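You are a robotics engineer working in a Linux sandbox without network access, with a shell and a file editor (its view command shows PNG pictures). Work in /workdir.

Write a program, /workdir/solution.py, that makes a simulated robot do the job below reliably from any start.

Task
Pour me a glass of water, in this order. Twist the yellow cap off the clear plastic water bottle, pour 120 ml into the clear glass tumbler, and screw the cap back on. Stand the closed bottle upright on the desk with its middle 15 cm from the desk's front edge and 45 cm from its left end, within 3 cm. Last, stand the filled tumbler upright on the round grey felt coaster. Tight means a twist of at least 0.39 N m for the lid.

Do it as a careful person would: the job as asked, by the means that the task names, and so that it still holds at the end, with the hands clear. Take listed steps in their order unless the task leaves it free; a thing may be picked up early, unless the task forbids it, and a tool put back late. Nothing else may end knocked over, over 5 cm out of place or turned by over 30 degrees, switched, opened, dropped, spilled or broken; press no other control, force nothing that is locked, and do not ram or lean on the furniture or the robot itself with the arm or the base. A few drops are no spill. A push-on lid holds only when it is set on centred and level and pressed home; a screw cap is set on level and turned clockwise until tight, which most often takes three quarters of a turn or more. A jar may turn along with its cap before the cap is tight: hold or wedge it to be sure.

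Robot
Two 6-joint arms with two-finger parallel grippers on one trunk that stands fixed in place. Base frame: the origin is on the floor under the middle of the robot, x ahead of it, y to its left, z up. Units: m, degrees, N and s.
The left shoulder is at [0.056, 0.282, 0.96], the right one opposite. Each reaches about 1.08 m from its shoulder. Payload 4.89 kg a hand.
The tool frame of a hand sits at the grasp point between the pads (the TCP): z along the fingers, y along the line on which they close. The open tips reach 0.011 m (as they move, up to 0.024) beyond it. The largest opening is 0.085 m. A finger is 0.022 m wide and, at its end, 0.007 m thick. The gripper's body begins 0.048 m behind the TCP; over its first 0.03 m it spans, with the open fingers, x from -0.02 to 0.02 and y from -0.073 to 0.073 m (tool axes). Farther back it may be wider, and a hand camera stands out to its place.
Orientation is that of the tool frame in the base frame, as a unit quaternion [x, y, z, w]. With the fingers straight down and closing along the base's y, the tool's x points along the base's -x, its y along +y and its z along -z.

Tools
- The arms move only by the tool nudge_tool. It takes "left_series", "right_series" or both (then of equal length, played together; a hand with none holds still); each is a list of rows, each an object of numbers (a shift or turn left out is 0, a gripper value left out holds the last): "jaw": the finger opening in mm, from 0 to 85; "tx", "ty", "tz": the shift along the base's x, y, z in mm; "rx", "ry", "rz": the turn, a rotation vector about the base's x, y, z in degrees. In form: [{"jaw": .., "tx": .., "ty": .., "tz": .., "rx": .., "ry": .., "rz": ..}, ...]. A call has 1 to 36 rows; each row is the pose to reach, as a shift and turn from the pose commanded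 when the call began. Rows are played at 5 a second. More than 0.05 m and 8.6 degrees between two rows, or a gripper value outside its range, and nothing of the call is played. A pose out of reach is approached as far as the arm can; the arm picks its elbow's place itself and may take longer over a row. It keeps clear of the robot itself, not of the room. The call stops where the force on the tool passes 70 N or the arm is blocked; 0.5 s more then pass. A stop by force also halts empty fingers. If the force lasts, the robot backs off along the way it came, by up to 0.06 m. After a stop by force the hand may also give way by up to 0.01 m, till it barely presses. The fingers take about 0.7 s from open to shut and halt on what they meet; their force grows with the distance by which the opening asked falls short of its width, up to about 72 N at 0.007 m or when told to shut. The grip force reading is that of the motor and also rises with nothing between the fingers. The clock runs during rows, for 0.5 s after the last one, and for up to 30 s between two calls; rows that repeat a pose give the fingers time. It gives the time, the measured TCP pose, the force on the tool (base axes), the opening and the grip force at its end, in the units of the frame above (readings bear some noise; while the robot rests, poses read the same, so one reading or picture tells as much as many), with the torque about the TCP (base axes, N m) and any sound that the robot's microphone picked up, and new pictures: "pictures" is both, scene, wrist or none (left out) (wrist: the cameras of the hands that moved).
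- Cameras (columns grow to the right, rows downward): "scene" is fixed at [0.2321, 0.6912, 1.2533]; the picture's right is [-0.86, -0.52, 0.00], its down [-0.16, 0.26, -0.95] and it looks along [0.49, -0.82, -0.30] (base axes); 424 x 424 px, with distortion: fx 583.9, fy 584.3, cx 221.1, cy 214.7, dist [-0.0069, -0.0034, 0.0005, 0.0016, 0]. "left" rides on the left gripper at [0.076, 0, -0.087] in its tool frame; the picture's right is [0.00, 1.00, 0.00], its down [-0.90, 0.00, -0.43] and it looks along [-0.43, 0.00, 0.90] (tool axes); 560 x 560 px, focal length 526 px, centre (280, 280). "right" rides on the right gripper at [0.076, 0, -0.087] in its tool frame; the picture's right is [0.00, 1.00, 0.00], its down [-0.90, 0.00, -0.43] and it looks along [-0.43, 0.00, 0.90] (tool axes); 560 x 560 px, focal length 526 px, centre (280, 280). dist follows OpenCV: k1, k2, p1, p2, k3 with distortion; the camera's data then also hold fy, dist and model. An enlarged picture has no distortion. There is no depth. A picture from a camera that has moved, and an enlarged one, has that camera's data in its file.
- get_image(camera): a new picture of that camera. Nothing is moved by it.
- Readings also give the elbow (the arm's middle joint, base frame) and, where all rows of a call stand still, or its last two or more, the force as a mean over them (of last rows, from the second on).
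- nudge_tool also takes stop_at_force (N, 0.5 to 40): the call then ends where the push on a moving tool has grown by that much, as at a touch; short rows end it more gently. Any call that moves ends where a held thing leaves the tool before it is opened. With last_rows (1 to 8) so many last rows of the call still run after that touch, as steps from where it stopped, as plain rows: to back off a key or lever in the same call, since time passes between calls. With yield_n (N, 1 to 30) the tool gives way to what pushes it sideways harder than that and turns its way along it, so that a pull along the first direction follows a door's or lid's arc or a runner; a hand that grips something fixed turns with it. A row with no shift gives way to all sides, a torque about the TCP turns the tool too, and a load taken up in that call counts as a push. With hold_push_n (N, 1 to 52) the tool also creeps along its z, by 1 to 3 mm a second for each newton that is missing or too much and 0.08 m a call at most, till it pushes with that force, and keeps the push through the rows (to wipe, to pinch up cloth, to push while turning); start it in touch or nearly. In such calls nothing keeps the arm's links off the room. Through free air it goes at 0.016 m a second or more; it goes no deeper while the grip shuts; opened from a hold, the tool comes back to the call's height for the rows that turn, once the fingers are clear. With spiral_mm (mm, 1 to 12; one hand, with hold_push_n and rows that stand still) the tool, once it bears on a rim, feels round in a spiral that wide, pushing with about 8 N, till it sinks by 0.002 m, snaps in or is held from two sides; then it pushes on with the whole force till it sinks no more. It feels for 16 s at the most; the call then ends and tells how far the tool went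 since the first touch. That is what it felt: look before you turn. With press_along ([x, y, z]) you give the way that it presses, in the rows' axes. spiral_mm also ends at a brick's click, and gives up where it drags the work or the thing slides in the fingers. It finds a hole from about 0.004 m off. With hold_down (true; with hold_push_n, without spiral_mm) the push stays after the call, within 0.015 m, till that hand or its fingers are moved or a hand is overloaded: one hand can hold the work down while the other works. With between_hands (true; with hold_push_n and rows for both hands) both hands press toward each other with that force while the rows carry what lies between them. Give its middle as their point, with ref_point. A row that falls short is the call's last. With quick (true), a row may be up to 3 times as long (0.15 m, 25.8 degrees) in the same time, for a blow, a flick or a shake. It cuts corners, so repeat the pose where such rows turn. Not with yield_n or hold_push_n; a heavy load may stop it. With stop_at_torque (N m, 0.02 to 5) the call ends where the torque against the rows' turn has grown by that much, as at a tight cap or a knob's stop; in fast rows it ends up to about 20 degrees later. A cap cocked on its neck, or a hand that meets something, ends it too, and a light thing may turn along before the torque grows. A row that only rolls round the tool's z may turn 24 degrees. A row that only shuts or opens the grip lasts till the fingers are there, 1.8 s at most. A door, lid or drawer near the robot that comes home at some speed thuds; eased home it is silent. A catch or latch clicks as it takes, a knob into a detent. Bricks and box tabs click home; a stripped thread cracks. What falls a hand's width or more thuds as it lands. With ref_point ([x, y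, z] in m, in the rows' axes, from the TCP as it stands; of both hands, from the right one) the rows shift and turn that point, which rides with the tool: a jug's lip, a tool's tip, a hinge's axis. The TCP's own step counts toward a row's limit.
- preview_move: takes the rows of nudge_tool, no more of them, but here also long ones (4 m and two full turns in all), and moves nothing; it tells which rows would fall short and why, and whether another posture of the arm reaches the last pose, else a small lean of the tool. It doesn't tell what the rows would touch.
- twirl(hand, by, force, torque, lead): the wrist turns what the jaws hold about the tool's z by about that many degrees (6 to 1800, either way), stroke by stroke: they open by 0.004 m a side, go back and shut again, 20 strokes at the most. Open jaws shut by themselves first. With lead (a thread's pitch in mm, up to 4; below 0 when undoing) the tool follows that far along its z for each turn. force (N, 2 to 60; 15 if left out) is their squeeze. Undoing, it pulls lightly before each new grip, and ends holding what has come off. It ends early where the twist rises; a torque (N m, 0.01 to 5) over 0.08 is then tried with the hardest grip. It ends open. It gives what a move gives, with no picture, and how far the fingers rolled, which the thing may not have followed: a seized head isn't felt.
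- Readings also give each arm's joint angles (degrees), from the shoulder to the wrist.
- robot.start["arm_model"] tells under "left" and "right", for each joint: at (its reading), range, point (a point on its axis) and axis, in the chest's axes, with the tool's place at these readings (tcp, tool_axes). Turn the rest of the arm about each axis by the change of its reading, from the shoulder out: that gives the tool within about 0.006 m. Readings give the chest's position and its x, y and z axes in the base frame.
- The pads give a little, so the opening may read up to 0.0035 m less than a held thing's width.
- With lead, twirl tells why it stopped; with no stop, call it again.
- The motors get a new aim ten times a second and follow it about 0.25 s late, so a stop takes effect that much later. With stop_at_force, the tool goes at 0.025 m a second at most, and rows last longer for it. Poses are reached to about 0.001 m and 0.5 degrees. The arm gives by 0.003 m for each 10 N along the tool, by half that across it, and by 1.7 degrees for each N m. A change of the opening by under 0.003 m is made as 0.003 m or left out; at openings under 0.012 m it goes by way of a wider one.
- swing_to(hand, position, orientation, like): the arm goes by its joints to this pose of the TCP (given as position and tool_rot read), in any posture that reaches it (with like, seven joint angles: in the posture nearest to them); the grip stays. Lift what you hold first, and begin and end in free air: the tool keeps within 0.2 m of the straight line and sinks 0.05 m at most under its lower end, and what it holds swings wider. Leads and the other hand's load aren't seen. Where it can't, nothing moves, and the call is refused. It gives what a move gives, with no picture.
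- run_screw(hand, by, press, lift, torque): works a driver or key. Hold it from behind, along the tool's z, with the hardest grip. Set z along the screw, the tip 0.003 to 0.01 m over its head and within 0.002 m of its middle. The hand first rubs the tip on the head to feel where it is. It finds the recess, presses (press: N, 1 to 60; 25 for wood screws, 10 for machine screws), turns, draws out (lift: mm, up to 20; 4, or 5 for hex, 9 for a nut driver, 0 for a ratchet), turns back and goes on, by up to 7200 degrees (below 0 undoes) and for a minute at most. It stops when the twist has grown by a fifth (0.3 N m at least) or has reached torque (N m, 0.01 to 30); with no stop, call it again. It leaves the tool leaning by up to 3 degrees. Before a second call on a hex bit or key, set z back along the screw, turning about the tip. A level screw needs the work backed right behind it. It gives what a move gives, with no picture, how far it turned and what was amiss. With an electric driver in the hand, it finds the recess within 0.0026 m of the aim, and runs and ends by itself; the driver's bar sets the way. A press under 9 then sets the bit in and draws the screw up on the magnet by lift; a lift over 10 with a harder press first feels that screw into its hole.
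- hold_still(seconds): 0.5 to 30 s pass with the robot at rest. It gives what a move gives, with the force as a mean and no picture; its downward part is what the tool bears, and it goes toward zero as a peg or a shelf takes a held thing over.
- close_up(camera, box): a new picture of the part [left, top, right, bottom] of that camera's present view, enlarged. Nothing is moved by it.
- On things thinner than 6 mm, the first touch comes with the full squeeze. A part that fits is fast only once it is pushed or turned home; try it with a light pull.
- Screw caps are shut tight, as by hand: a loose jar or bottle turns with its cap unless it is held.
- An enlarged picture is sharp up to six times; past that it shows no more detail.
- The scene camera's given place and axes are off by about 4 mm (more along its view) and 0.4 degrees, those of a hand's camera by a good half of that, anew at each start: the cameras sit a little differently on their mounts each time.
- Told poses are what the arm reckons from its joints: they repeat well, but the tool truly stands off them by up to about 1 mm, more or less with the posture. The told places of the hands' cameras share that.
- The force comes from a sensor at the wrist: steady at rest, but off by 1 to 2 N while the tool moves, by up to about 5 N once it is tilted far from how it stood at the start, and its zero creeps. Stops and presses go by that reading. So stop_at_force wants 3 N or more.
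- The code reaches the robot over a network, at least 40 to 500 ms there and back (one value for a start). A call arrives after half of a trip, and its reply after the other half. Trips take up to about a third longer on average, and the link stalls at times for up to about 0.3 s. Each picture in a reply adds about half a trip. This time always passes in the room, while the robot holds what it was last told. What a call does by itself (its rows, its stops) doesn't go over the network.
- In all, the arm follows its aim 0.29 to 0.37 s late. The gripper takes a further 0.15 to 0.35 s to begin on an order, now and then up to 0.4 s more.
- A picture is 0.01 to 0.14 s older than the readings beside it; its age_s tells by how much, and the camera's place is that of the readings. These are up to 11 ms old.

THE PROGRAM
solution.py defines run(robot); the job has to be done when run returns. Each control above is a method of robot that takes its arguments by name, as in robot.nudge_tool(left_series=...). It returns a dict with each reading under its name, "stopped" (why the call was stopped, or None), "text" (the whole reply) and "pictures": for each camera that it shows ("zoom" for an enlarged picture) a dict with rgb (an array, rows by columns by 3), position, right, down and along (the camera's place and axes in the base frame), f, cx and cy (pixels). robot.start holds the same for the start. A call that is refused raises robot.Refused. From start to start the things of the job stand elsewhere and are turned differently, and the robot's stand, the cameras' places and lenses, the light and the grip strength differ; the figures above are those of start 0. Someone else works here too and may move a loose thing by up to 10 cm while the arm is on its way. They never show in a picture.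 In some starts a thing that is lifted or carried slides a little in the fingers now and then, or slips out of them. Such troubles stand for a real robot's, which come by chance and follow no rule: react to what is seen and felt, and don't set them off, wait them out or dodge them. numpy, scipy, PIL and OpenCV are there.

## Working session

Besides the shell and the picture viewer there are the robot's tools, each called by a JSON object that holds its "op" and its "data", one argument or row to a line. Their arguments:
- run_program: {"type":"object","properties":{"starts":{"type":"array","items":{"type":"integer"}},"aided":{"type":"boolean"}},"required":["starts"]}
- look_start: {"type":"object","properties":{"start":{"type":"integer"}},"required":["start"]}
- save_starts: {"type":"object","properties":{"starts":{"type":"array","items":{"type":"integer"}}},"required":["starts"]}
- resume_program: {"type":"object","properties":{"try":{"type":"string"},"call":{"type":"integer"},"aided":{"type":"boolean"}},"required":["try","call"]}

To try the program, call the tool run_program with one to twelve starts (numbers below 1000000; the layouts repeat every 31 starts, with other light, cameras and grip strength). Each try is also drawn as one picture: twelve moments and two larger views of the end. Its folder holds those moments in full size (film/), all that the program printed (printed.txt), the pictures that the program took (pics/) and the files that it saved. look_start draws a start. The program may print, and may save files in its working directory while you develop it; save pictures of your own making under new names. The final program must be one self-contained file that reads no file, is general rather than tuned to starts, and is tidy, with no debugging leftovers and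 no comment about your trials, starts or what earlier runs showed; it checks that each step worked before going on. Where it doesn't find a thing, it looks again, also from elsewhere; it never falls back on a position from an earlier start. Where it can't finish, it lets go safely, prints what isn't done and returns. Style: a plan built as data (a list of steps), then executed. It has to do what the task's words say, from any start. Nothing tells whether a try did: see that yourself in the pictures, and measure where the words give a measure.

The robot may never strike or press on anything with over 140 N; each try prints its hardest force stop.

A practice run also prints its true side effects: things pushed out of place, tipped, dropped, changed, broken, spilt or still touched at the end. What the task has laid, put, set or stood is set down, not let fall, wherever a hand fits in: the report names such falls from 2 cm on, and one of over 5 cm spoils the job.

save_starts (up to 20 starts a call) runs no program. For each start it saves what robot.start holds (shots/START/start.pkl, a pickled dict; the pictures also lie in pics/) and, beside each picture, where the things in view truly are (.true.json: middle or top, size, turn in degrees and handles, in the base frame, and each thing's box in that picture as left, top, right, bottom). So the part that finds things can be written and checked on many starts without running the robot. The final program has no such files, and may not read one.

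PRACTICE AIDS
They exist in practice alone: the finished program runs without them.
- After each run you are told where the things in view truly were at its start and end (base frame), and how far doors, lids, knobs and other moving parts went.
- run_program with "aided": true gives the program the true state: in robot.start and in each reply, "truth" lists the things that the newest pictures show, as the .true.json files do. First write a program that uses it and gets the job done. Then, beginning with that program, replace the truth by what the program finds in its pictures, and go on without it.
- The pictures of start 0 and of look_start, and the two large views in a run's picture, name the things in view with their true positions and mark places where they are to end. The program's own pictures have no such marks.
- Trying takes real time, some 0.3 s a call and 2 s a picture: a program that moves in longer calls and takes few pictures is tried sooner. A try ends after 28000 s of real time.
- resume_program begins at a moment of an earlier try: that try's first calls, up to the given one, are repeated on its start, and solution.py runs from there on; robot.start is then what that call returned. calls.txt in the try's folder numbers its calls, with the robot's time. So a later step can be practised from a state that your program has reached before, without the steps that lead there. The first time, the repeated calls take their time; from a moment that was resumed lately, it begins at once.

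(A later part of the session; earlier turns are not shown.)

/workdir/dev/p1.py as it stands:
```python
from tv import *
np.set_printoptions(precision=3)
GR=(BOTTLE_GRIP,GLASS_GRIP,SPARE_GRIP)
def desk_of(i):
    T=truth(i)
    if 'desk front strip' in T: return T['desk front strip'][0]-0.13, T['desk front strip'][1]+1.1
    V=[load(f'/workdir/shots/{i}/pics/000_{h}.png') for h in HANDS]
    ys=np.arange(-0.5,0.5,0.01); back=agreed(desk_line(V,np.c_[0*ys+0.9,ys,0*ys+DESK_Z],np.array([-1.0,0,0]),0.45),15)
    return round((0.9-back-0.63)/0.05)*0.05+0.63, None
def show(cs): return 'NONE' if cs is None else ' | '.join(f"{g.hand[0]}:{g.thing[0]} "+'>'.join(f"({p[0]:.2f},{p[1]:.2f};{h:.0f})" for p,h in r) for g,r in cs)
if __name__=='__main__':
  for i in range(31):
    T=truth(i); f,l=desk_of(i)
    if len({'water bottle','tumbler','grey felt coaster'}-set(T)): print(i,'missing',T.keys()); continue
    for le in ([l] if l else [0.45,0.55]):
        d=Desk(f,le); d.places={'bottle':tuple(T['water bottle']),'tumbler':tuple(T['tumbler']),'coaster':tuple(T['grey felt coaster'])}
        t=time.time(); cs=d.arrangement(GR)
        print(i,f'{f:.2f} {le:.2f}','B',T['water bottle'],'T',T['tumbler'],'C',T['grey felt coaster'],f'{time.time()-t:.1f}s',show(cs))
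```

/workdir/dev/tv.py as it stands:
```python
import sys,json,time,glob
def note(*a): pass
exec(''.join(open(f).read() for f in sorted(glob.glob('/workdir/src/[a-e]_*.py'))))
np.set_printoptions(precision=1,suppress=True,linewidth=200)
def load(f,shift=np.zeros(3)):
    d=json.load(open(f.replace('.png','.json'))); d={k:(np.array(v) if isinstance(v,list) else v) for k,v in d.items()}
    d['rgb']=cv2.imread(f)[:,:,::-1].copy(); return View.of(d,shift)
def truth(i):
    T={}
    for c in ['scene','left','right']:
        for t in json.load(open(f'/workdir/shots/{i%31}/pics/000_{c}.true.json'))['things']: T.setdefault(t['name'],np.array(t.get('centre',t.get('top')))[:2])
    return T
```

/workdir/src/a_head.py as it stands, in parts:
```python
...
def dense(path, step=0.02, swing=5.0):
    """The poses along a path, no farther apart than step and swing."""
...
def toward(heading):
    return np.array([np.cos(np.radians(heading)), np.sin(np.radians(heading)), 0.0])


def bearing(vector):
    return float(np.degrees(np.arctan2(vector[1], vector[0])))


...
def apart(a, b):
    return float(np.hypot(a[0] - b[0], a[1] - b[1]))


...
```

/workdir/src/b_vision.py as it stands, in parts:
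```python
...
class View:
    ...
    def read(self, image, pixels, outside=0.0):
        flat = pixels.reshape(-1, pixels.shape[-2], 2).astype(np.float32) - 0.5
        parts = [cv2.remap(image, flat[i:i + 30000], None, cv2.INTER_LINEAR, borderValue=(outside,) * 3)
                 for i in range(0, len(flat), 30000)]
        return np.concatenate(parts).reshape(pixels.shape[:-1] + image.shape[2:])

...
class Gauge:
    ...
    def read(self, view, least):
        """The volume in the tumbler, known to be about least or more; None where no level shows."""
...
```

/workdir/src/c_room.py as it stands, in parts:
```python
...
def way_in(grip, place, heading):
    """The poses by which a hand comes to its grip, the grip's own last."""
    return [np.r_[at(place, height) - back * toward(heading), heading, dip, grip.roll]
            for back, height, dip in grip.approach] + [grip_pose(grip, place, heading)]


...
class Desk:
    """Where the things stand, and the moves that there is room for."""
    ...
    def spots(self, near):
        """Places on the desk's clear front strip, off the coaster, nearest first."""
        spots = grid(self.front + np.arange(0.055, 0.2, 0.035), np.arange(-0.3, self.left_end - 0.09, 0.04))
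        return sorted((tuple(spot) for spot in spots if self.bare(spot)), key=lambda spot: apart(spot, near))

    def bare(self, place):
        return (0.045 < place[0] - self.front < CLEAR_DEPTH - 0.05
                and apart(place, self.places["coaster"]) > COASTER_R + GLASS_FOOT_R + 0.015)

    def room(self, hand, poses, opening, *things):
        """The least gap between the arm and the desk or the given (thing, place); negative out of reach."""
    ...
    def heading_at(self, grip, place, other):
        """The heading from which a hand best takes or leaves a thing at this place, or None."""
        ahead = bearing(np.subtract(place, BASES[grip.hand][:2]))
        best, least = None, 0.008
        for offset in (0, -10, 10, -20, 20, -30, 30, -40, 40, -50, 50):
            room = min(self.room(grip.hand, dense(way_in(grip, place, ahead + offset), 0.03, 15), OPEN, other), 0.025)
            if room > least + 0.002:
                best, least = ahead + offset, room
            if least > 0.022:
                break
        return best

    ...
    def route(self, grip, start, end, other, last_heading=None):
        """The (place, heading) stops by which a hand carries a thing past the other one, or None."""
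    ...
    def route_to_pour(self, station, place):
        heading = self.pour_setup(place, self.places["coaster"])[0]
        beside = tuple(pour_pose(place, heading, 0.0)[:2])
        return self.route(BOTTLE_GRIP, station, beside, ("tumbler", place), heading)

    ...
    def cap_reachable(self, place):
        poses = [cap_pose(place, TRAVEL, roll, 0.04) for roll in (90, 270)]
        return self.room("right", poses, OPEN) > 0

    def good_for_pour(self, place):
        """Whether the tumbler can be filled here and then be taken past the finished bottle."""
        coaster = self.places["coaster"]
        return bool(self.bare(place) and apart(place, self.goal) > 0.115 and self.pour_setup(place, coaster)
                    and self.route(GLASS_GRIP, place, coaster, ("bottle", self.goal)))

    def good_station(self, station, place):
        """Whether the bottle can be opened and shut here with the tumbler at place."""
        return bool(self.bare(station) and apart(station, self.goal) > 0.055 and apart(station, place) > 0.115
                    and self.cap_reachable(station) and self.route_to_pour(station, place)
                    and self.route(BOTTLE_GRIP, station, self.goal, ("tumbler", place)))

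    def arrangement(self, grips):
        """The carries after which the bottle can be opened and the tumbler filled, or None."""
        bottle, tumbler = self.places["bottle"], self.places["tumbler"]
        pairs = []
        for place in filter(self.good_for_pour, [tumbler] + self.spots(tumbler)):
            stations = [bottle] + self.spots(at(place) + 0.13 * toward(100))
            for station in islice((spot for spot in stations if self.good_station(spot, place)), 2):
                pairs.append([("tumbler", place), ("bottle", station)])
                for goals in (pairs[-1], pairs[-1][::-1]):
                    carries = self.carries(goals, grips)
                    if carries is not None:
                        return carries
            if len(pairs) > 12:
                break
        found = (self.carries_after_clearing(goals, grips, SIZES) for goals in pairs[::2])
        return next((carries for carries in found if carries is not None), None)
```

```bash
cd /workdir/dev; sed -i 's/for h in HANDS/for h in BASES/' p1.py; python3 p1.py
```

```text
0 0.68 0.55 B [0.716 0.21 ] T [ 0.838 -0.045] C [ 0.885 -0.181] 0.0s l:b (0.72,0.21;-18)>(0.74,0.06;-28)
1 0.68 0.50 B [0.867 0.39 ] T [ 0.826 -0.051] C [ 0.792 -0.345] 0.0s r:t (0.83,-0.05;26)>(0.88,-0.06;24) | l:b (0.87,0.39;-2)>(0.74,0.06;-28)
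2 0.63 0.45 B [0.89  0.121] T [ 0.872 -0.116] C [ 0.68  -0.202] 0.0s r:t (0.87,-0.12;21)>(0.82,-0.14;20) | l:b (0.89,0.12;-20)>(0.72,-0.02;-34)
2 0.63 0.55 B [0.89  0.121] T [ 0.872 -0.116] C [ 0.68  -0.202] 0.0s r:t (0.87,-0.12;21)>(0.82,-0.10;23) | l:b (0.89,0.12;-20)>(0.76,0.02;-30)
3 0.68 0.45 B [0.842 0.023] T [ 0.917 -0.133] C [ 0.84  -0.288] 0.0s r:t (0.92,-0.13;19)>(0.88,-0.14;19) | l:b (0.84,0.02;-27)>(0.77,-0.02;-32)
3 0.68 0.55 B [0.842 0.023] T [ 0.917 -0.133] C [ 0.84  -0.288] 0.0s r:t (0.92,-0.13;19)>(0.88,-0.14;19) | l:b (0.84,0.02;-27)>(0.77,-0.02;-32)
4 0.63 0.45 B [ 0.943 -0.068] T [ 0.855 -0.221] C [ 0.733 -0.345] 0.0s r:t (0.85,-0.22;14)>(0.82,-0.22;15) | l:b (0.94,-0.07;-29)>(0.79,-0.10;-35)
5 0.68 0.55 B [0.81  0.089] T [ 0.814 -0.084] C [ 0.84  -0.326] 0.0s l:b (0.81,0.09;-24)>(0.74,0.06;-28)
6 0.63 0.45 B [0.865 0.095] T [ 0.787 -0.071] C [ 0.677 -0.178] 0.0s r:t (0.79,-0.07;26)>(0.79,-0.14;21) | l:b (0.86,0.10;-22)>(0.72,-0.02;-34)
6 0.63 0.55 B [0.865 0.095] T [ 0.787 -0.071] C [ 0.677 -0.178] 0.0s l:b (0.86,0.10;-22)>(0.72,0.06;-29)
7 0.68 0.45 B [0.79  0.343] T [ 0.941 -0.11 ] C [ 0.79  -0.126] 0.0s r:t (0.94,-0.11;19)>(0.88,-0.18;16) | l:b (0.79,0.34;-6)>(0.77,-0.02;-32)
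7 0.68 0.55 B [0.79  0.343] T [ 0.941 -0.11 ] C [ 0.79  -0.126] 0.0s r:t (0.94,-0.11;19)>(0.88,-0.06;24) | l:b (0.79,0.34;-6)>(0.74,0.06;-28)
8 0.68 0.45 B [0.907 0.213] T [ 0.832 -0.148] C [ 0.861 -0.297] 0.0s l:b (0.91,0.21;-14)>(0.77,-0.02;-32)
8 0.68 0.55 B [0.907 0.213] T [ 0.832 -0.148] C [ 0.861 -0.297] 0.0s l:b (0.91,0.21;-14)>(0.77,-0.02;-32)
9 0.63 0.45 B [0.767 0.193] T [ 0.904 -0.194] C [ 0.732 -0.126] 0.0s r:t (0.90,-0.19;15)>(0.82,-0.18;17) | l:b (0.77,0.19;-18)>(0.72,-0.02;-34)
9 0.63 0.55 B [0.767 0.193] T [ 0.904 -0.194] C [ 0.732 -0.126] 0.0s r:t (0.90,-0.19;15)>(0.82,-0.18;17) | l:b (0.77,0.19;-18)>(0.76,-0.02;-32)
10 0.68 0.45 B [0.872 0.304] T [ 0.941 -0.125] C [ 0.731 -0.088] 0.0s r:t (0.94,-0.12;19)>(0.88,-0.14;19) | l:b (0.87,0.30;-8)>(0.74,0.02;-31)
10 0.68 0.55 B [0.872 0.304] T [ 0.941 -0.125] C [ 0.731 -0.088] 0.0s r:t (0.94,-0.12;19)>(0.88,-0.14;19) | l:b (0.87,0.30;-8)>(0.74,0.02;-31)
11 0.63 0.45 B [0.793 0.22 ] T [ 0.873 -0.072] C [ 0.737 -0.227] 0.0s r:t (0.87,-0.07;23)>(0.82,-0.14;20) | l:b (0.79,0.22;-15)>(0.72,-0.02;-34)
11 0.63 0.55 B [0.793 0.22 ] T [ 0.873 -0.072] C [ 0.737 -0.227] 0.0s r:t (0.87,-0.07;23)>(0.82,-0.06;25) | l:b (0.79,0.22;-15)>(0.72,0.06;-29)
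12 0.68 0.45 B [0.843 0.052] T [ 0.932 -0.227] C [ 0.788 -0.384] 0.0s r:t (0.93,-0.23;12)>(0.88,-0.22;14) | l:b (0.84,0.05;-25)>(0.81,-0.10;-35)
12 0.68 0.55 B [0.843 0.052] T [ 0.932 -0.227] C [ 0.788 -0.384] 0.0s r:t (0.93,-0.23;12)>(0.88,-0.22;14) | l:b (0.84,0.05;-25)>(0.81,-0.10;-35)
13 0.63 0.45 B [ 0.849 -0.021] T [ 0.727 -0.048] C [ 0.805 -0.324] 0.0s r:t (0.73,-0.05;29)>(0.72,-0.10;26) | l:b (0.85,-0.02;-39)>(0.69,0.02;-33)
13 0.63 0.55 B [ 0.849 -0.021] T [ 0.727 -0.048] C [ 0.805 -0.324] 0.0s r:t (0.73,-0.05;29)>(0.72,-0.06;29) | l:b (0.85,-0.02;-59)>(0.69,0.06;-30)
14 0.68 0.45 B [0.964 0.229] T [ 0.89  -0.104] C [ 0.765 -0.173] 0.0s l:b (0.96,0.23;-12)>(0.77,-0.02;-32)
14 0.68 0.55 B [0.964 0.229] T [ 0.89  -0.104] C [ 0.765 -0.173] 0.0s l:b (0.96,0.23;-12)>(0.77,-0.02;-32)
15 0.63 0.45 B [0.791 0.306] T [ 0.99  -0.029] C [ 0.738 -0.287] 0.0s r:t (0.99,-0.03;23)>(0.82,-0.14;20) | l:b (0.79,0.31;-9)>(0.72,-0.02;-34)
15 0.63 0.55 B [0.791 0.306] T [ 0.99  -0.029] C [ 0.738 -0.287] 0.0s r:t (0.99,-0.03;23)>(0.82,-0.02;28) | l:b (0.79,0.31;-9)>(0.72,0.06;-29)
16 0.63 0.45 B [0.84 0.21] T [ 0.899 -0.168] C [ 0.683 -0.201] 0.0s r:t (0.90,-0.17;17)>(0.82,-0.18;17) | l:b (0.84,0.21;-15)>(0.79,-0.06;-33)
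17 0.68 0.45 B [0.729 0.085] T [0.888 0.164] C [ 0.742 -0.207] 0.1s l:b (0.73,0.09;-27)>(0.74,0.06;-28)
17 0.68 0.55 B [0.729 0.085] T [0.888 0.164] C [ 0.742 -0.207] 1.0s l:b (0.73,0.09;-27)>(0.74,0.02;-31) | l:t (0.89,0.16;-17)>(0.88,-0.02;-68)
18 0.63 0.45 B [0.68  0.177] T [ 0.882 -0.221] C [ 0.667 -0.272] 0.0s r:t (0.88,-0.22;14)>(0.82,-0.22;15) | l:b (0.68,0.18;-21)>(0.79,-0.10;-35)
18 0.63 0.55 B [0.68  0.177] T [ 0.882 -0.221] C [ 0.667 -0.272] 0.0s r:t (0.88,-0.22;14)>(0.82,-0.22;15) | l:b (0.68,0.18;-21)>(0.79,-0.10;-35)
19 0.68 0.45 B [0.92  0.067] T [ 0.947 -0.065] C [ 0.729 -0.405] 0.0s r:t (0.95,-0.07;22)>(0.88,-0.14;19) | l:b (0.92,0.07;-22)>(0.77,-0.02;-32)
19 0.68 0.55 B [0.92  0.067] T [ 0.947 -0.065] C [ 0.729 -0.405] 0.0s r:t (0.95,-0.07;22)>(0.88,-0.06;24) | l:b (0.92,0.07;-22)>(0.74,0.06;-28)
20 0.68 0.45 B [0.798 0.168] T [ 0.856 -0.093] C [ 0.896 -0.218] 0.0s r:t (0.86,-0.09;22)>(0.81,-0.14;21) | l:b (0.80,0.17;-19)>(0.77,-0.02;-32)
20 0.68 0.55 B [0.798 0.168] T [ 0.856 -0.093] C [ 0.896 -0.218] 0.0s l:b (0.80,0.17;-19)>(0.74,0.02;-31)
21 0.68 0.45 B [0.805 0.132] T [ 0.945 -0.163] C [ 0.786 -0.195] 0.0s r:t (0.94,-0.16;16)>(0.88,-0.14;19) | l:b (0.81,0.13;-21)>(0.77,-0.02;-32)
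21 0.68 0.55 B [0.805 0.132] T [ 0.945 -0.163] C [ 0.786 -0.195] 0.0s r:t (0.94,-0.16;16)>(0.88,-0.14;19) | l:b (0.81,0.13;-21)>(0.77,-0.02;-32)
22 0.63 0.45 B [0.673 0.186] T [ 0.88  -0.093] C [ 0.71  -0.081] 0.0s r:t (0.88,-0.09;22)>(0.82,-0.14;20) | l:b (0.67,0.19;-21)>(0.72,0.02;-31)
22 0.63 0.55 B [0.673 0.186] T [ 0.88  -0.093] C [ 0.71  -0.081] 0.0s r:t (0.88,-0.09;22)>(0.82,-0.10;23) | l:b (0.67,0.19;-21)>(0.76,0.02;-30)
23 0.63 0.45 B [0.835 0.352] T [0.869 0.037] C [ 0.85  -0.149] 0.3s r:t (0.87,0.04;29)>(0.72,-0.10;26) | l:b (0.83,0.35;-5)>(0.69,0.02;-33)
23 0.63 0.55 B [0.835 0.352] T [0.869 0.037] C [ 0.85  -0.149] 0.0s r:t (0.87,0.04;29)>(0.82,-0.02;28) | l:b (0.83,0.35;-5)>(0.72,0.06;-29)
24 0.68 0.45 B [0.725 0.148] T [0.946 0.218] C [ 0.735 -0.217] 0.1s l:t (0.95,0.22;-23)>(0.88,0.22;-34) | l:b (0.72,0.15;-22)>(0.74,0.06;-28)
24 0.68 0.55 B [0.725 0.148] T [0.946 0.218] C [ 0.735 -0.217] 1.7s l:b (0.72,0.15;-22)>(0.74,0.02;-31) | l:t (0.95,0.22;-13)>(0.88,-0.02;-68)
25 0.68 0.45 B [0.839 0.124] T [ 0.864 -0.005] C [ 0.75  -0.259] 0.0s r:t (0.86,-0.01;27)>(0.77,-0.10;24) | l:b (0.84,0.12;-21)>(0.74,0.02;-31)
25 0.68 0.55 B [0.839 0.124] T [ 0.864 -0.005] C [ 0.75  -0.259] 0.0s r:t (0.86,-0.01;27)>(0.88,-0.02;26) | l:b (0.84,0.12;-21)>(0.74,0.06;-28)
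26 0.63 0.50 B [0.924 0.234] T [0.874 0.018] C [ 0.756 -0.183] 0.0s r:t (0.87,0.02;28)>(0.82,-0.06;25) | l:b (0.92,0.23;-12)>(0.72,0.06;-29)
27 0.73 0.45 B [0.915 0.338] T [ 0.965 -0.178] C [ 0.807 -0.3  ] 0.0s r:t (0.96,-0.18;15)>(0.92,-0.18;16) | l:b (0.92,0.34;-5)>(0.82,-0.10;-34)
27 0.73 0.55 B [0.915 0.338] T [ 0.965 -0.178] C [ 0.807 -0.3  ] 0.0s r:t (0.96,-0.18;15)>(0.92,-0.18;16) | l:b (0.92,0.34;-5)>(0.82,-0.10;-34)
28 0.68 0.45 B [0.899 0.253] T [ 0.898 -0.097] C [ 0.805 -0.317] 0.0s l:b (0.90,0.25;-11)>(0.77,-0.02;-32)
28 0.68 0.55 B [0.899 0.253] T [ 0.898 -0.097] C [ 0.805 -0.317] 0.0s l:b (0.90,0.25;-11)>(0.77,-0.02;-32)
29 0.68 0.50 B [0.861 0.002] T [ 0.884 -0.246] C [ 0.864 -0.111] 0.0s l:b (0.86,0.00;-28)>(0.77,-0.14;-38)
30 0.68 0.45 B [0.784 0.045] T [ 1.007 -0.028] C [ 0.867 -0.321] 0.0s r:t (1.01,-0.03;22)>(0.88,-0.14;19) | l:b (0.78,0.04;-27)>(0.77,-0.02;-32)
30 0.68 0.55 B [0.784 0.045] T [ 1.007 -0.028] C [ 0.867 -0.321] 0.0s r:t (1.01,-0.03;22)>(0.88,-0.02;76) | l:b (0.78,0.04;-27)>(0.74,0.06;-28)
```

```bash
cd /workdir/src; python3 - <<'E'
s=open('c_room.py').read()
s=s.replace('''        return bool(self.bare(station) and apart(station, self.goal) > 0.055 and apart(station, place) > 0.115
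                    and self.cap_reachable(station) and self.route_to_pour(station, place)
''','''        return bool(self.bare(station) and apart(station, self.goal) > 0.055 and apart(station, place) > 0.115
                    and station[1] > place[1] + 0.05 and self.cap_reachable(station)
                    and self.route_to_pour(station, place)
''')
s=s.replace('''        for place in filter(self.good_for_pour, [tumbler] + self.spots(tumbler)):
''','''        for place in filter(self.good_for_pour, [tumbler] + self.spots(np.add(self.goal, (0.0, -0.18)))):
''')
s=s.replace("for offset in (0, -10, 10, -20, 20, -30, 30, -40, 40, -50, 50):","for offset in (0, -10, 10, -20, 20, -30, 30, -40, 40):")
open('c_room.py','w').write(s)
E
cd ../dev; python3 p1.py | grep -E '^(7|13|17|23|24|25|29|30) '; cat > p2.py <<'E'
from p1 import *
rng=np.random.default_rng(0); bad=0; n=0; tm=[]; ln=[]
for i in range(31):
    T=truth(i); f,l=desk_of(i)
    for k in range(16):
        le=l or rng.choice([0.45,0.5,0.55])
        d=Desk(f,le); P={'bottle':T['water bottle'],'tumbler':T['tumbler'],'coaster':T['grey felt coaster']}
        w=rng.choice(list(P)); q=P[w]+toward(rng.uniform(0,360))[:2]*rng.uniform(0.04,0.1); P[w]=q
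        if q[0]<f+0.04 or q[0]>f+0.38 or q[1]>le-0.04 or min(apart(q,P[o]) for o in P if o!=w)<0.1: continue
        d.places={k:tuple(v) for k,v in P.items()}
        t=time.time(); cs=d.arrangement(GR); tm.append(time.time()-t); n+=1
        if cs is None: bad+=1; print(i,f'{f:.2f} {le:.2f}',P,f'{tm[-1]:.1f}s')
        else: ln.append(len(cs))
print(bad,n,max(tm),np.bincount(ln))
E
python3 p2.py
```

```text
7 0.68 0.45 B [0.79  0.343] T [ 0.941 -0.11 ] C [ 0.79  -0.126] 0.0s r:t (0.94,-0.11;19)>(0.84,-0.22;14) | l:b (0.79,0.34;-6)>(0.77,-0.02;-32)
7 0.68 0.55 B [0.79  0.343] T [ 0.941 -0.11 ] C [ 0.79  -0.126] 0.0s r:t (0.94,-0.11;19)>(0.88,-0.06;24) | l:b (0.79,0.34;-6)>(0.74,0.06;-28)
13 0.63 0.45 B [ 0.849 -0.021] T [ 0.727 -0.048] C [ 0.805 -0.324] 0.0s r:t (0.73,-0.05;29)>(0.79,-0.18;18) | l:b (0.85,-0.02;-29)>(0.76,-0.06;-35)
13 0.63 0.55 B [ 0.849 -0.021] T [ 0.727 -0.048] C [ 0.805 -0.324] 0.0s r:t (0.73,-0.05;29)>(0.76,-0.10;25) | l:b (0.85,-0.02;-59)>(0.72,0.02;-31)
17 0.68 0.45 B [0.729 0.085] T [0.888 0.164] C [ 0.742 -0.207] 0.6s l:b (0.73,0.09;-27)>(0.74,0.22;-17) | r:t (0.89,0.16;35)>(0.84,-0.18;17) | l:b (0.74,0.22;-17)>(0.81,-0.06;-33)
17 0.68 0.55 B [0.729 0.085] T [0.888 0.164] C [ 0.742 -0.207] 0.5s l:b (0.73,0.09;-27)>(0.74,0.22;-17) | r:t (0.89,0.16;35)>(0.84,-0.06;25) | l:b (0.74,0.22;-17)>(0.74,0.06;-28)
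23 0.63 0.45 B [0.835 0.352] T [0.869 0.037] C [ 0.85  -0.149] 0.0s r:t (0.87,0.04;29)>(0.76,-0.18;19) | l:b (0.83,0.35;-5)>(0.72,-0.06;-36)
23 0.63 0.55 B [0.835 0.352] T [0.869 0.037] C [ 0.85  -0.149] 0.0s r:t (0.87,0.04;29)>(0.79,-0.06;26) | l:b (0.83,0.35;-5)>(0.72,0.06;-29)
24 0.68 0.45 B [0.725 0.148] T [0.946 0.218] C [ 0.735 -0.217] 0.9s l:b (0.72,0.15;-22)>(0.88,0.06;-24) | l:t (0.95,0.22;-13)>(0.77,0.10;-24)>(0.84,-0.18;-38) | l:b (0.88,0.06;-24)>(0.81,-0.06;-33)
24 0.68 0.55 B [0.725 0.148] T [0.946 0.218] C [ 0.735 -0.217] 0.9s l:b (0.72,0.15;-22)>(0.88,0.06;-24) | l:t (0.95,0.22;-13)>(0.74,0.10;-25)>(0.84,-0.06;-22) | l:b (0.88,0.06;-24)>(0.74,0.06;-28)
25 0.68 0.45 B [0.839 0.124] T [ 0.864 -0.005] C [ 0.75  -0.259] 0.0s r:t (0.86,-0.01;27)>(0.84,-0.18;17) | l:b (0.84,0.12;-21)>(0.81,-0.06;-33)
25 0.68 0.55 B [0.839 0.124] T [ 0.864 -0.005] C [ 0.75  -0.259] 0.0s r:t (0.86,-0.01;27)>(0.84,-0.06;25) | l:b (0.84,0.12;-21)>(0.74,0.06;-28)
29 0.68 0.50 B [0.861 0.002] T [ 0.884 -0.246] C [ 0.864 -0.111] 0.0s l:b (0.86,0.00;-28)>(0.77,-0.14;-38)
30 0.68 0.45 B [0.784 0.045] T [ 1.007 -0.028] C [ 0.867 -0.321] 0.0s r:t (1.01,-0.03;22)>(0.84,-0.18;17) | l:b (0.78,0.04;-27)>(0.81,-0.06;-33)
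30 0.68 0.55 B [0.784 0.045] T [ 1.007 -0.028] C [ 0.867 -0.321] 0.0s r:t (1.01,-0.03;22)>(0.84,-0.06;35) | l:b (0.78,0.04;-27)>(0.74,0.06;-28)
7 0.68 0.45 {'bottle': array([0.79 , 0.343]), 'tumbler': array([ 0.941, -0.11 ]), 'coaster': array([ 0.78 , -0.075])} 0.1s
9 0.63 0.45 {'bottle': array([0.767, 0.193]), 'tumbler': array([ 0.904, -0.194]), 'coaster': array([ 0.792, -0.077])} 0.1s
13 0.63 0.55 {'bottle': array([ 0.826, -0.078]), 'tumbler': array([ 0.727, -0.048]), 'coaster': array([ 0.805, -0.324])} 0.1s
13 0.63 0.55 {'bottle': array([ 0.841, -0.092]), 'tumbler': array([ 0.727, -0.048]), 'coaster': array([ 0.805, -0.324])} 0.1s
4 430 1.1062960624694824 [  0 111 292  23]
```

```bash
cd /workdir/dev; cat > p3.py <<'E'
from p1 import *
d=Desk(0.63,0.55); B,T=(0.826,-0.078),(0.727,-0.048); d.places={'bottle':B,'tumbler':T,'coaster':(0.805,-0.324)}
for g,p,o in ((GLASS_GRIP,T,('bottle',B)),(SPARE_GRIP,T,('bottle',B)),(BOTTLE_GRIP,B,('tumbler',T))):
    print(g.hand,g.thing,d.heading_at(g,p,o))
    ahead = bearing(np.subtract(p, BASES[g.hand][:2]))
    print([round(d.room(g.hand, dense(way_in(g, p, ahead + k), 0.03, 15), OPEN, o),3) for k in range(-50,60,10)])
print(show(d.arrangement(GR)))
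print([ (np.round(p,2).tolist(),bool(d.route(GLASS_GRIP,T,p,('bottle',B)))) for p in d.spots((0.78,-0.08)) if d.good_for_pour(p)][:20])
E
python3 p3.py
```

```text
right tumbler 29.149331869013185
[0.051, 0.053, 0.053, 0.045, 0.037, 0.029, 0.022, 0.017, 0.013, 0.01, 0.005]
left tumbler -35.05538771491439
[-1.0, -1.0, 0.027, 0.034, 0.042, 0.048, 0.048, 0.048, 0.048, 0.048, 0.039]
left bottle None
[-1.0, -1.0, -0.023, -0.023, -0.036, -0.042, -0.045, -0.045, -0.042, -0.04, -1.0]
NONE
[([0.79, -0.06], False), ([0.79, -0.1], False), ([0.76, -0.06], False), ([0.76, -0.1], False), ([0.82, -0.06], False), ([0.82, -0.1], False), ([0.79, -0.02], False), ([0.79, -0.14], False), ([0.72, -0.06], True), ([0.72, -0.1], True), ([0.76, -0.02], False), ([0.76, -0.14], False), ([0.82, -0.02], False), ([0.82, -0.14], False), ([0.72, -0.02], True), ([0.72, -0.14], True), ([0.68, -0.06], True), ([0.68, -0.1], True), ([0.79, -0.18], True), ([0.76, -0.18], True)]
```

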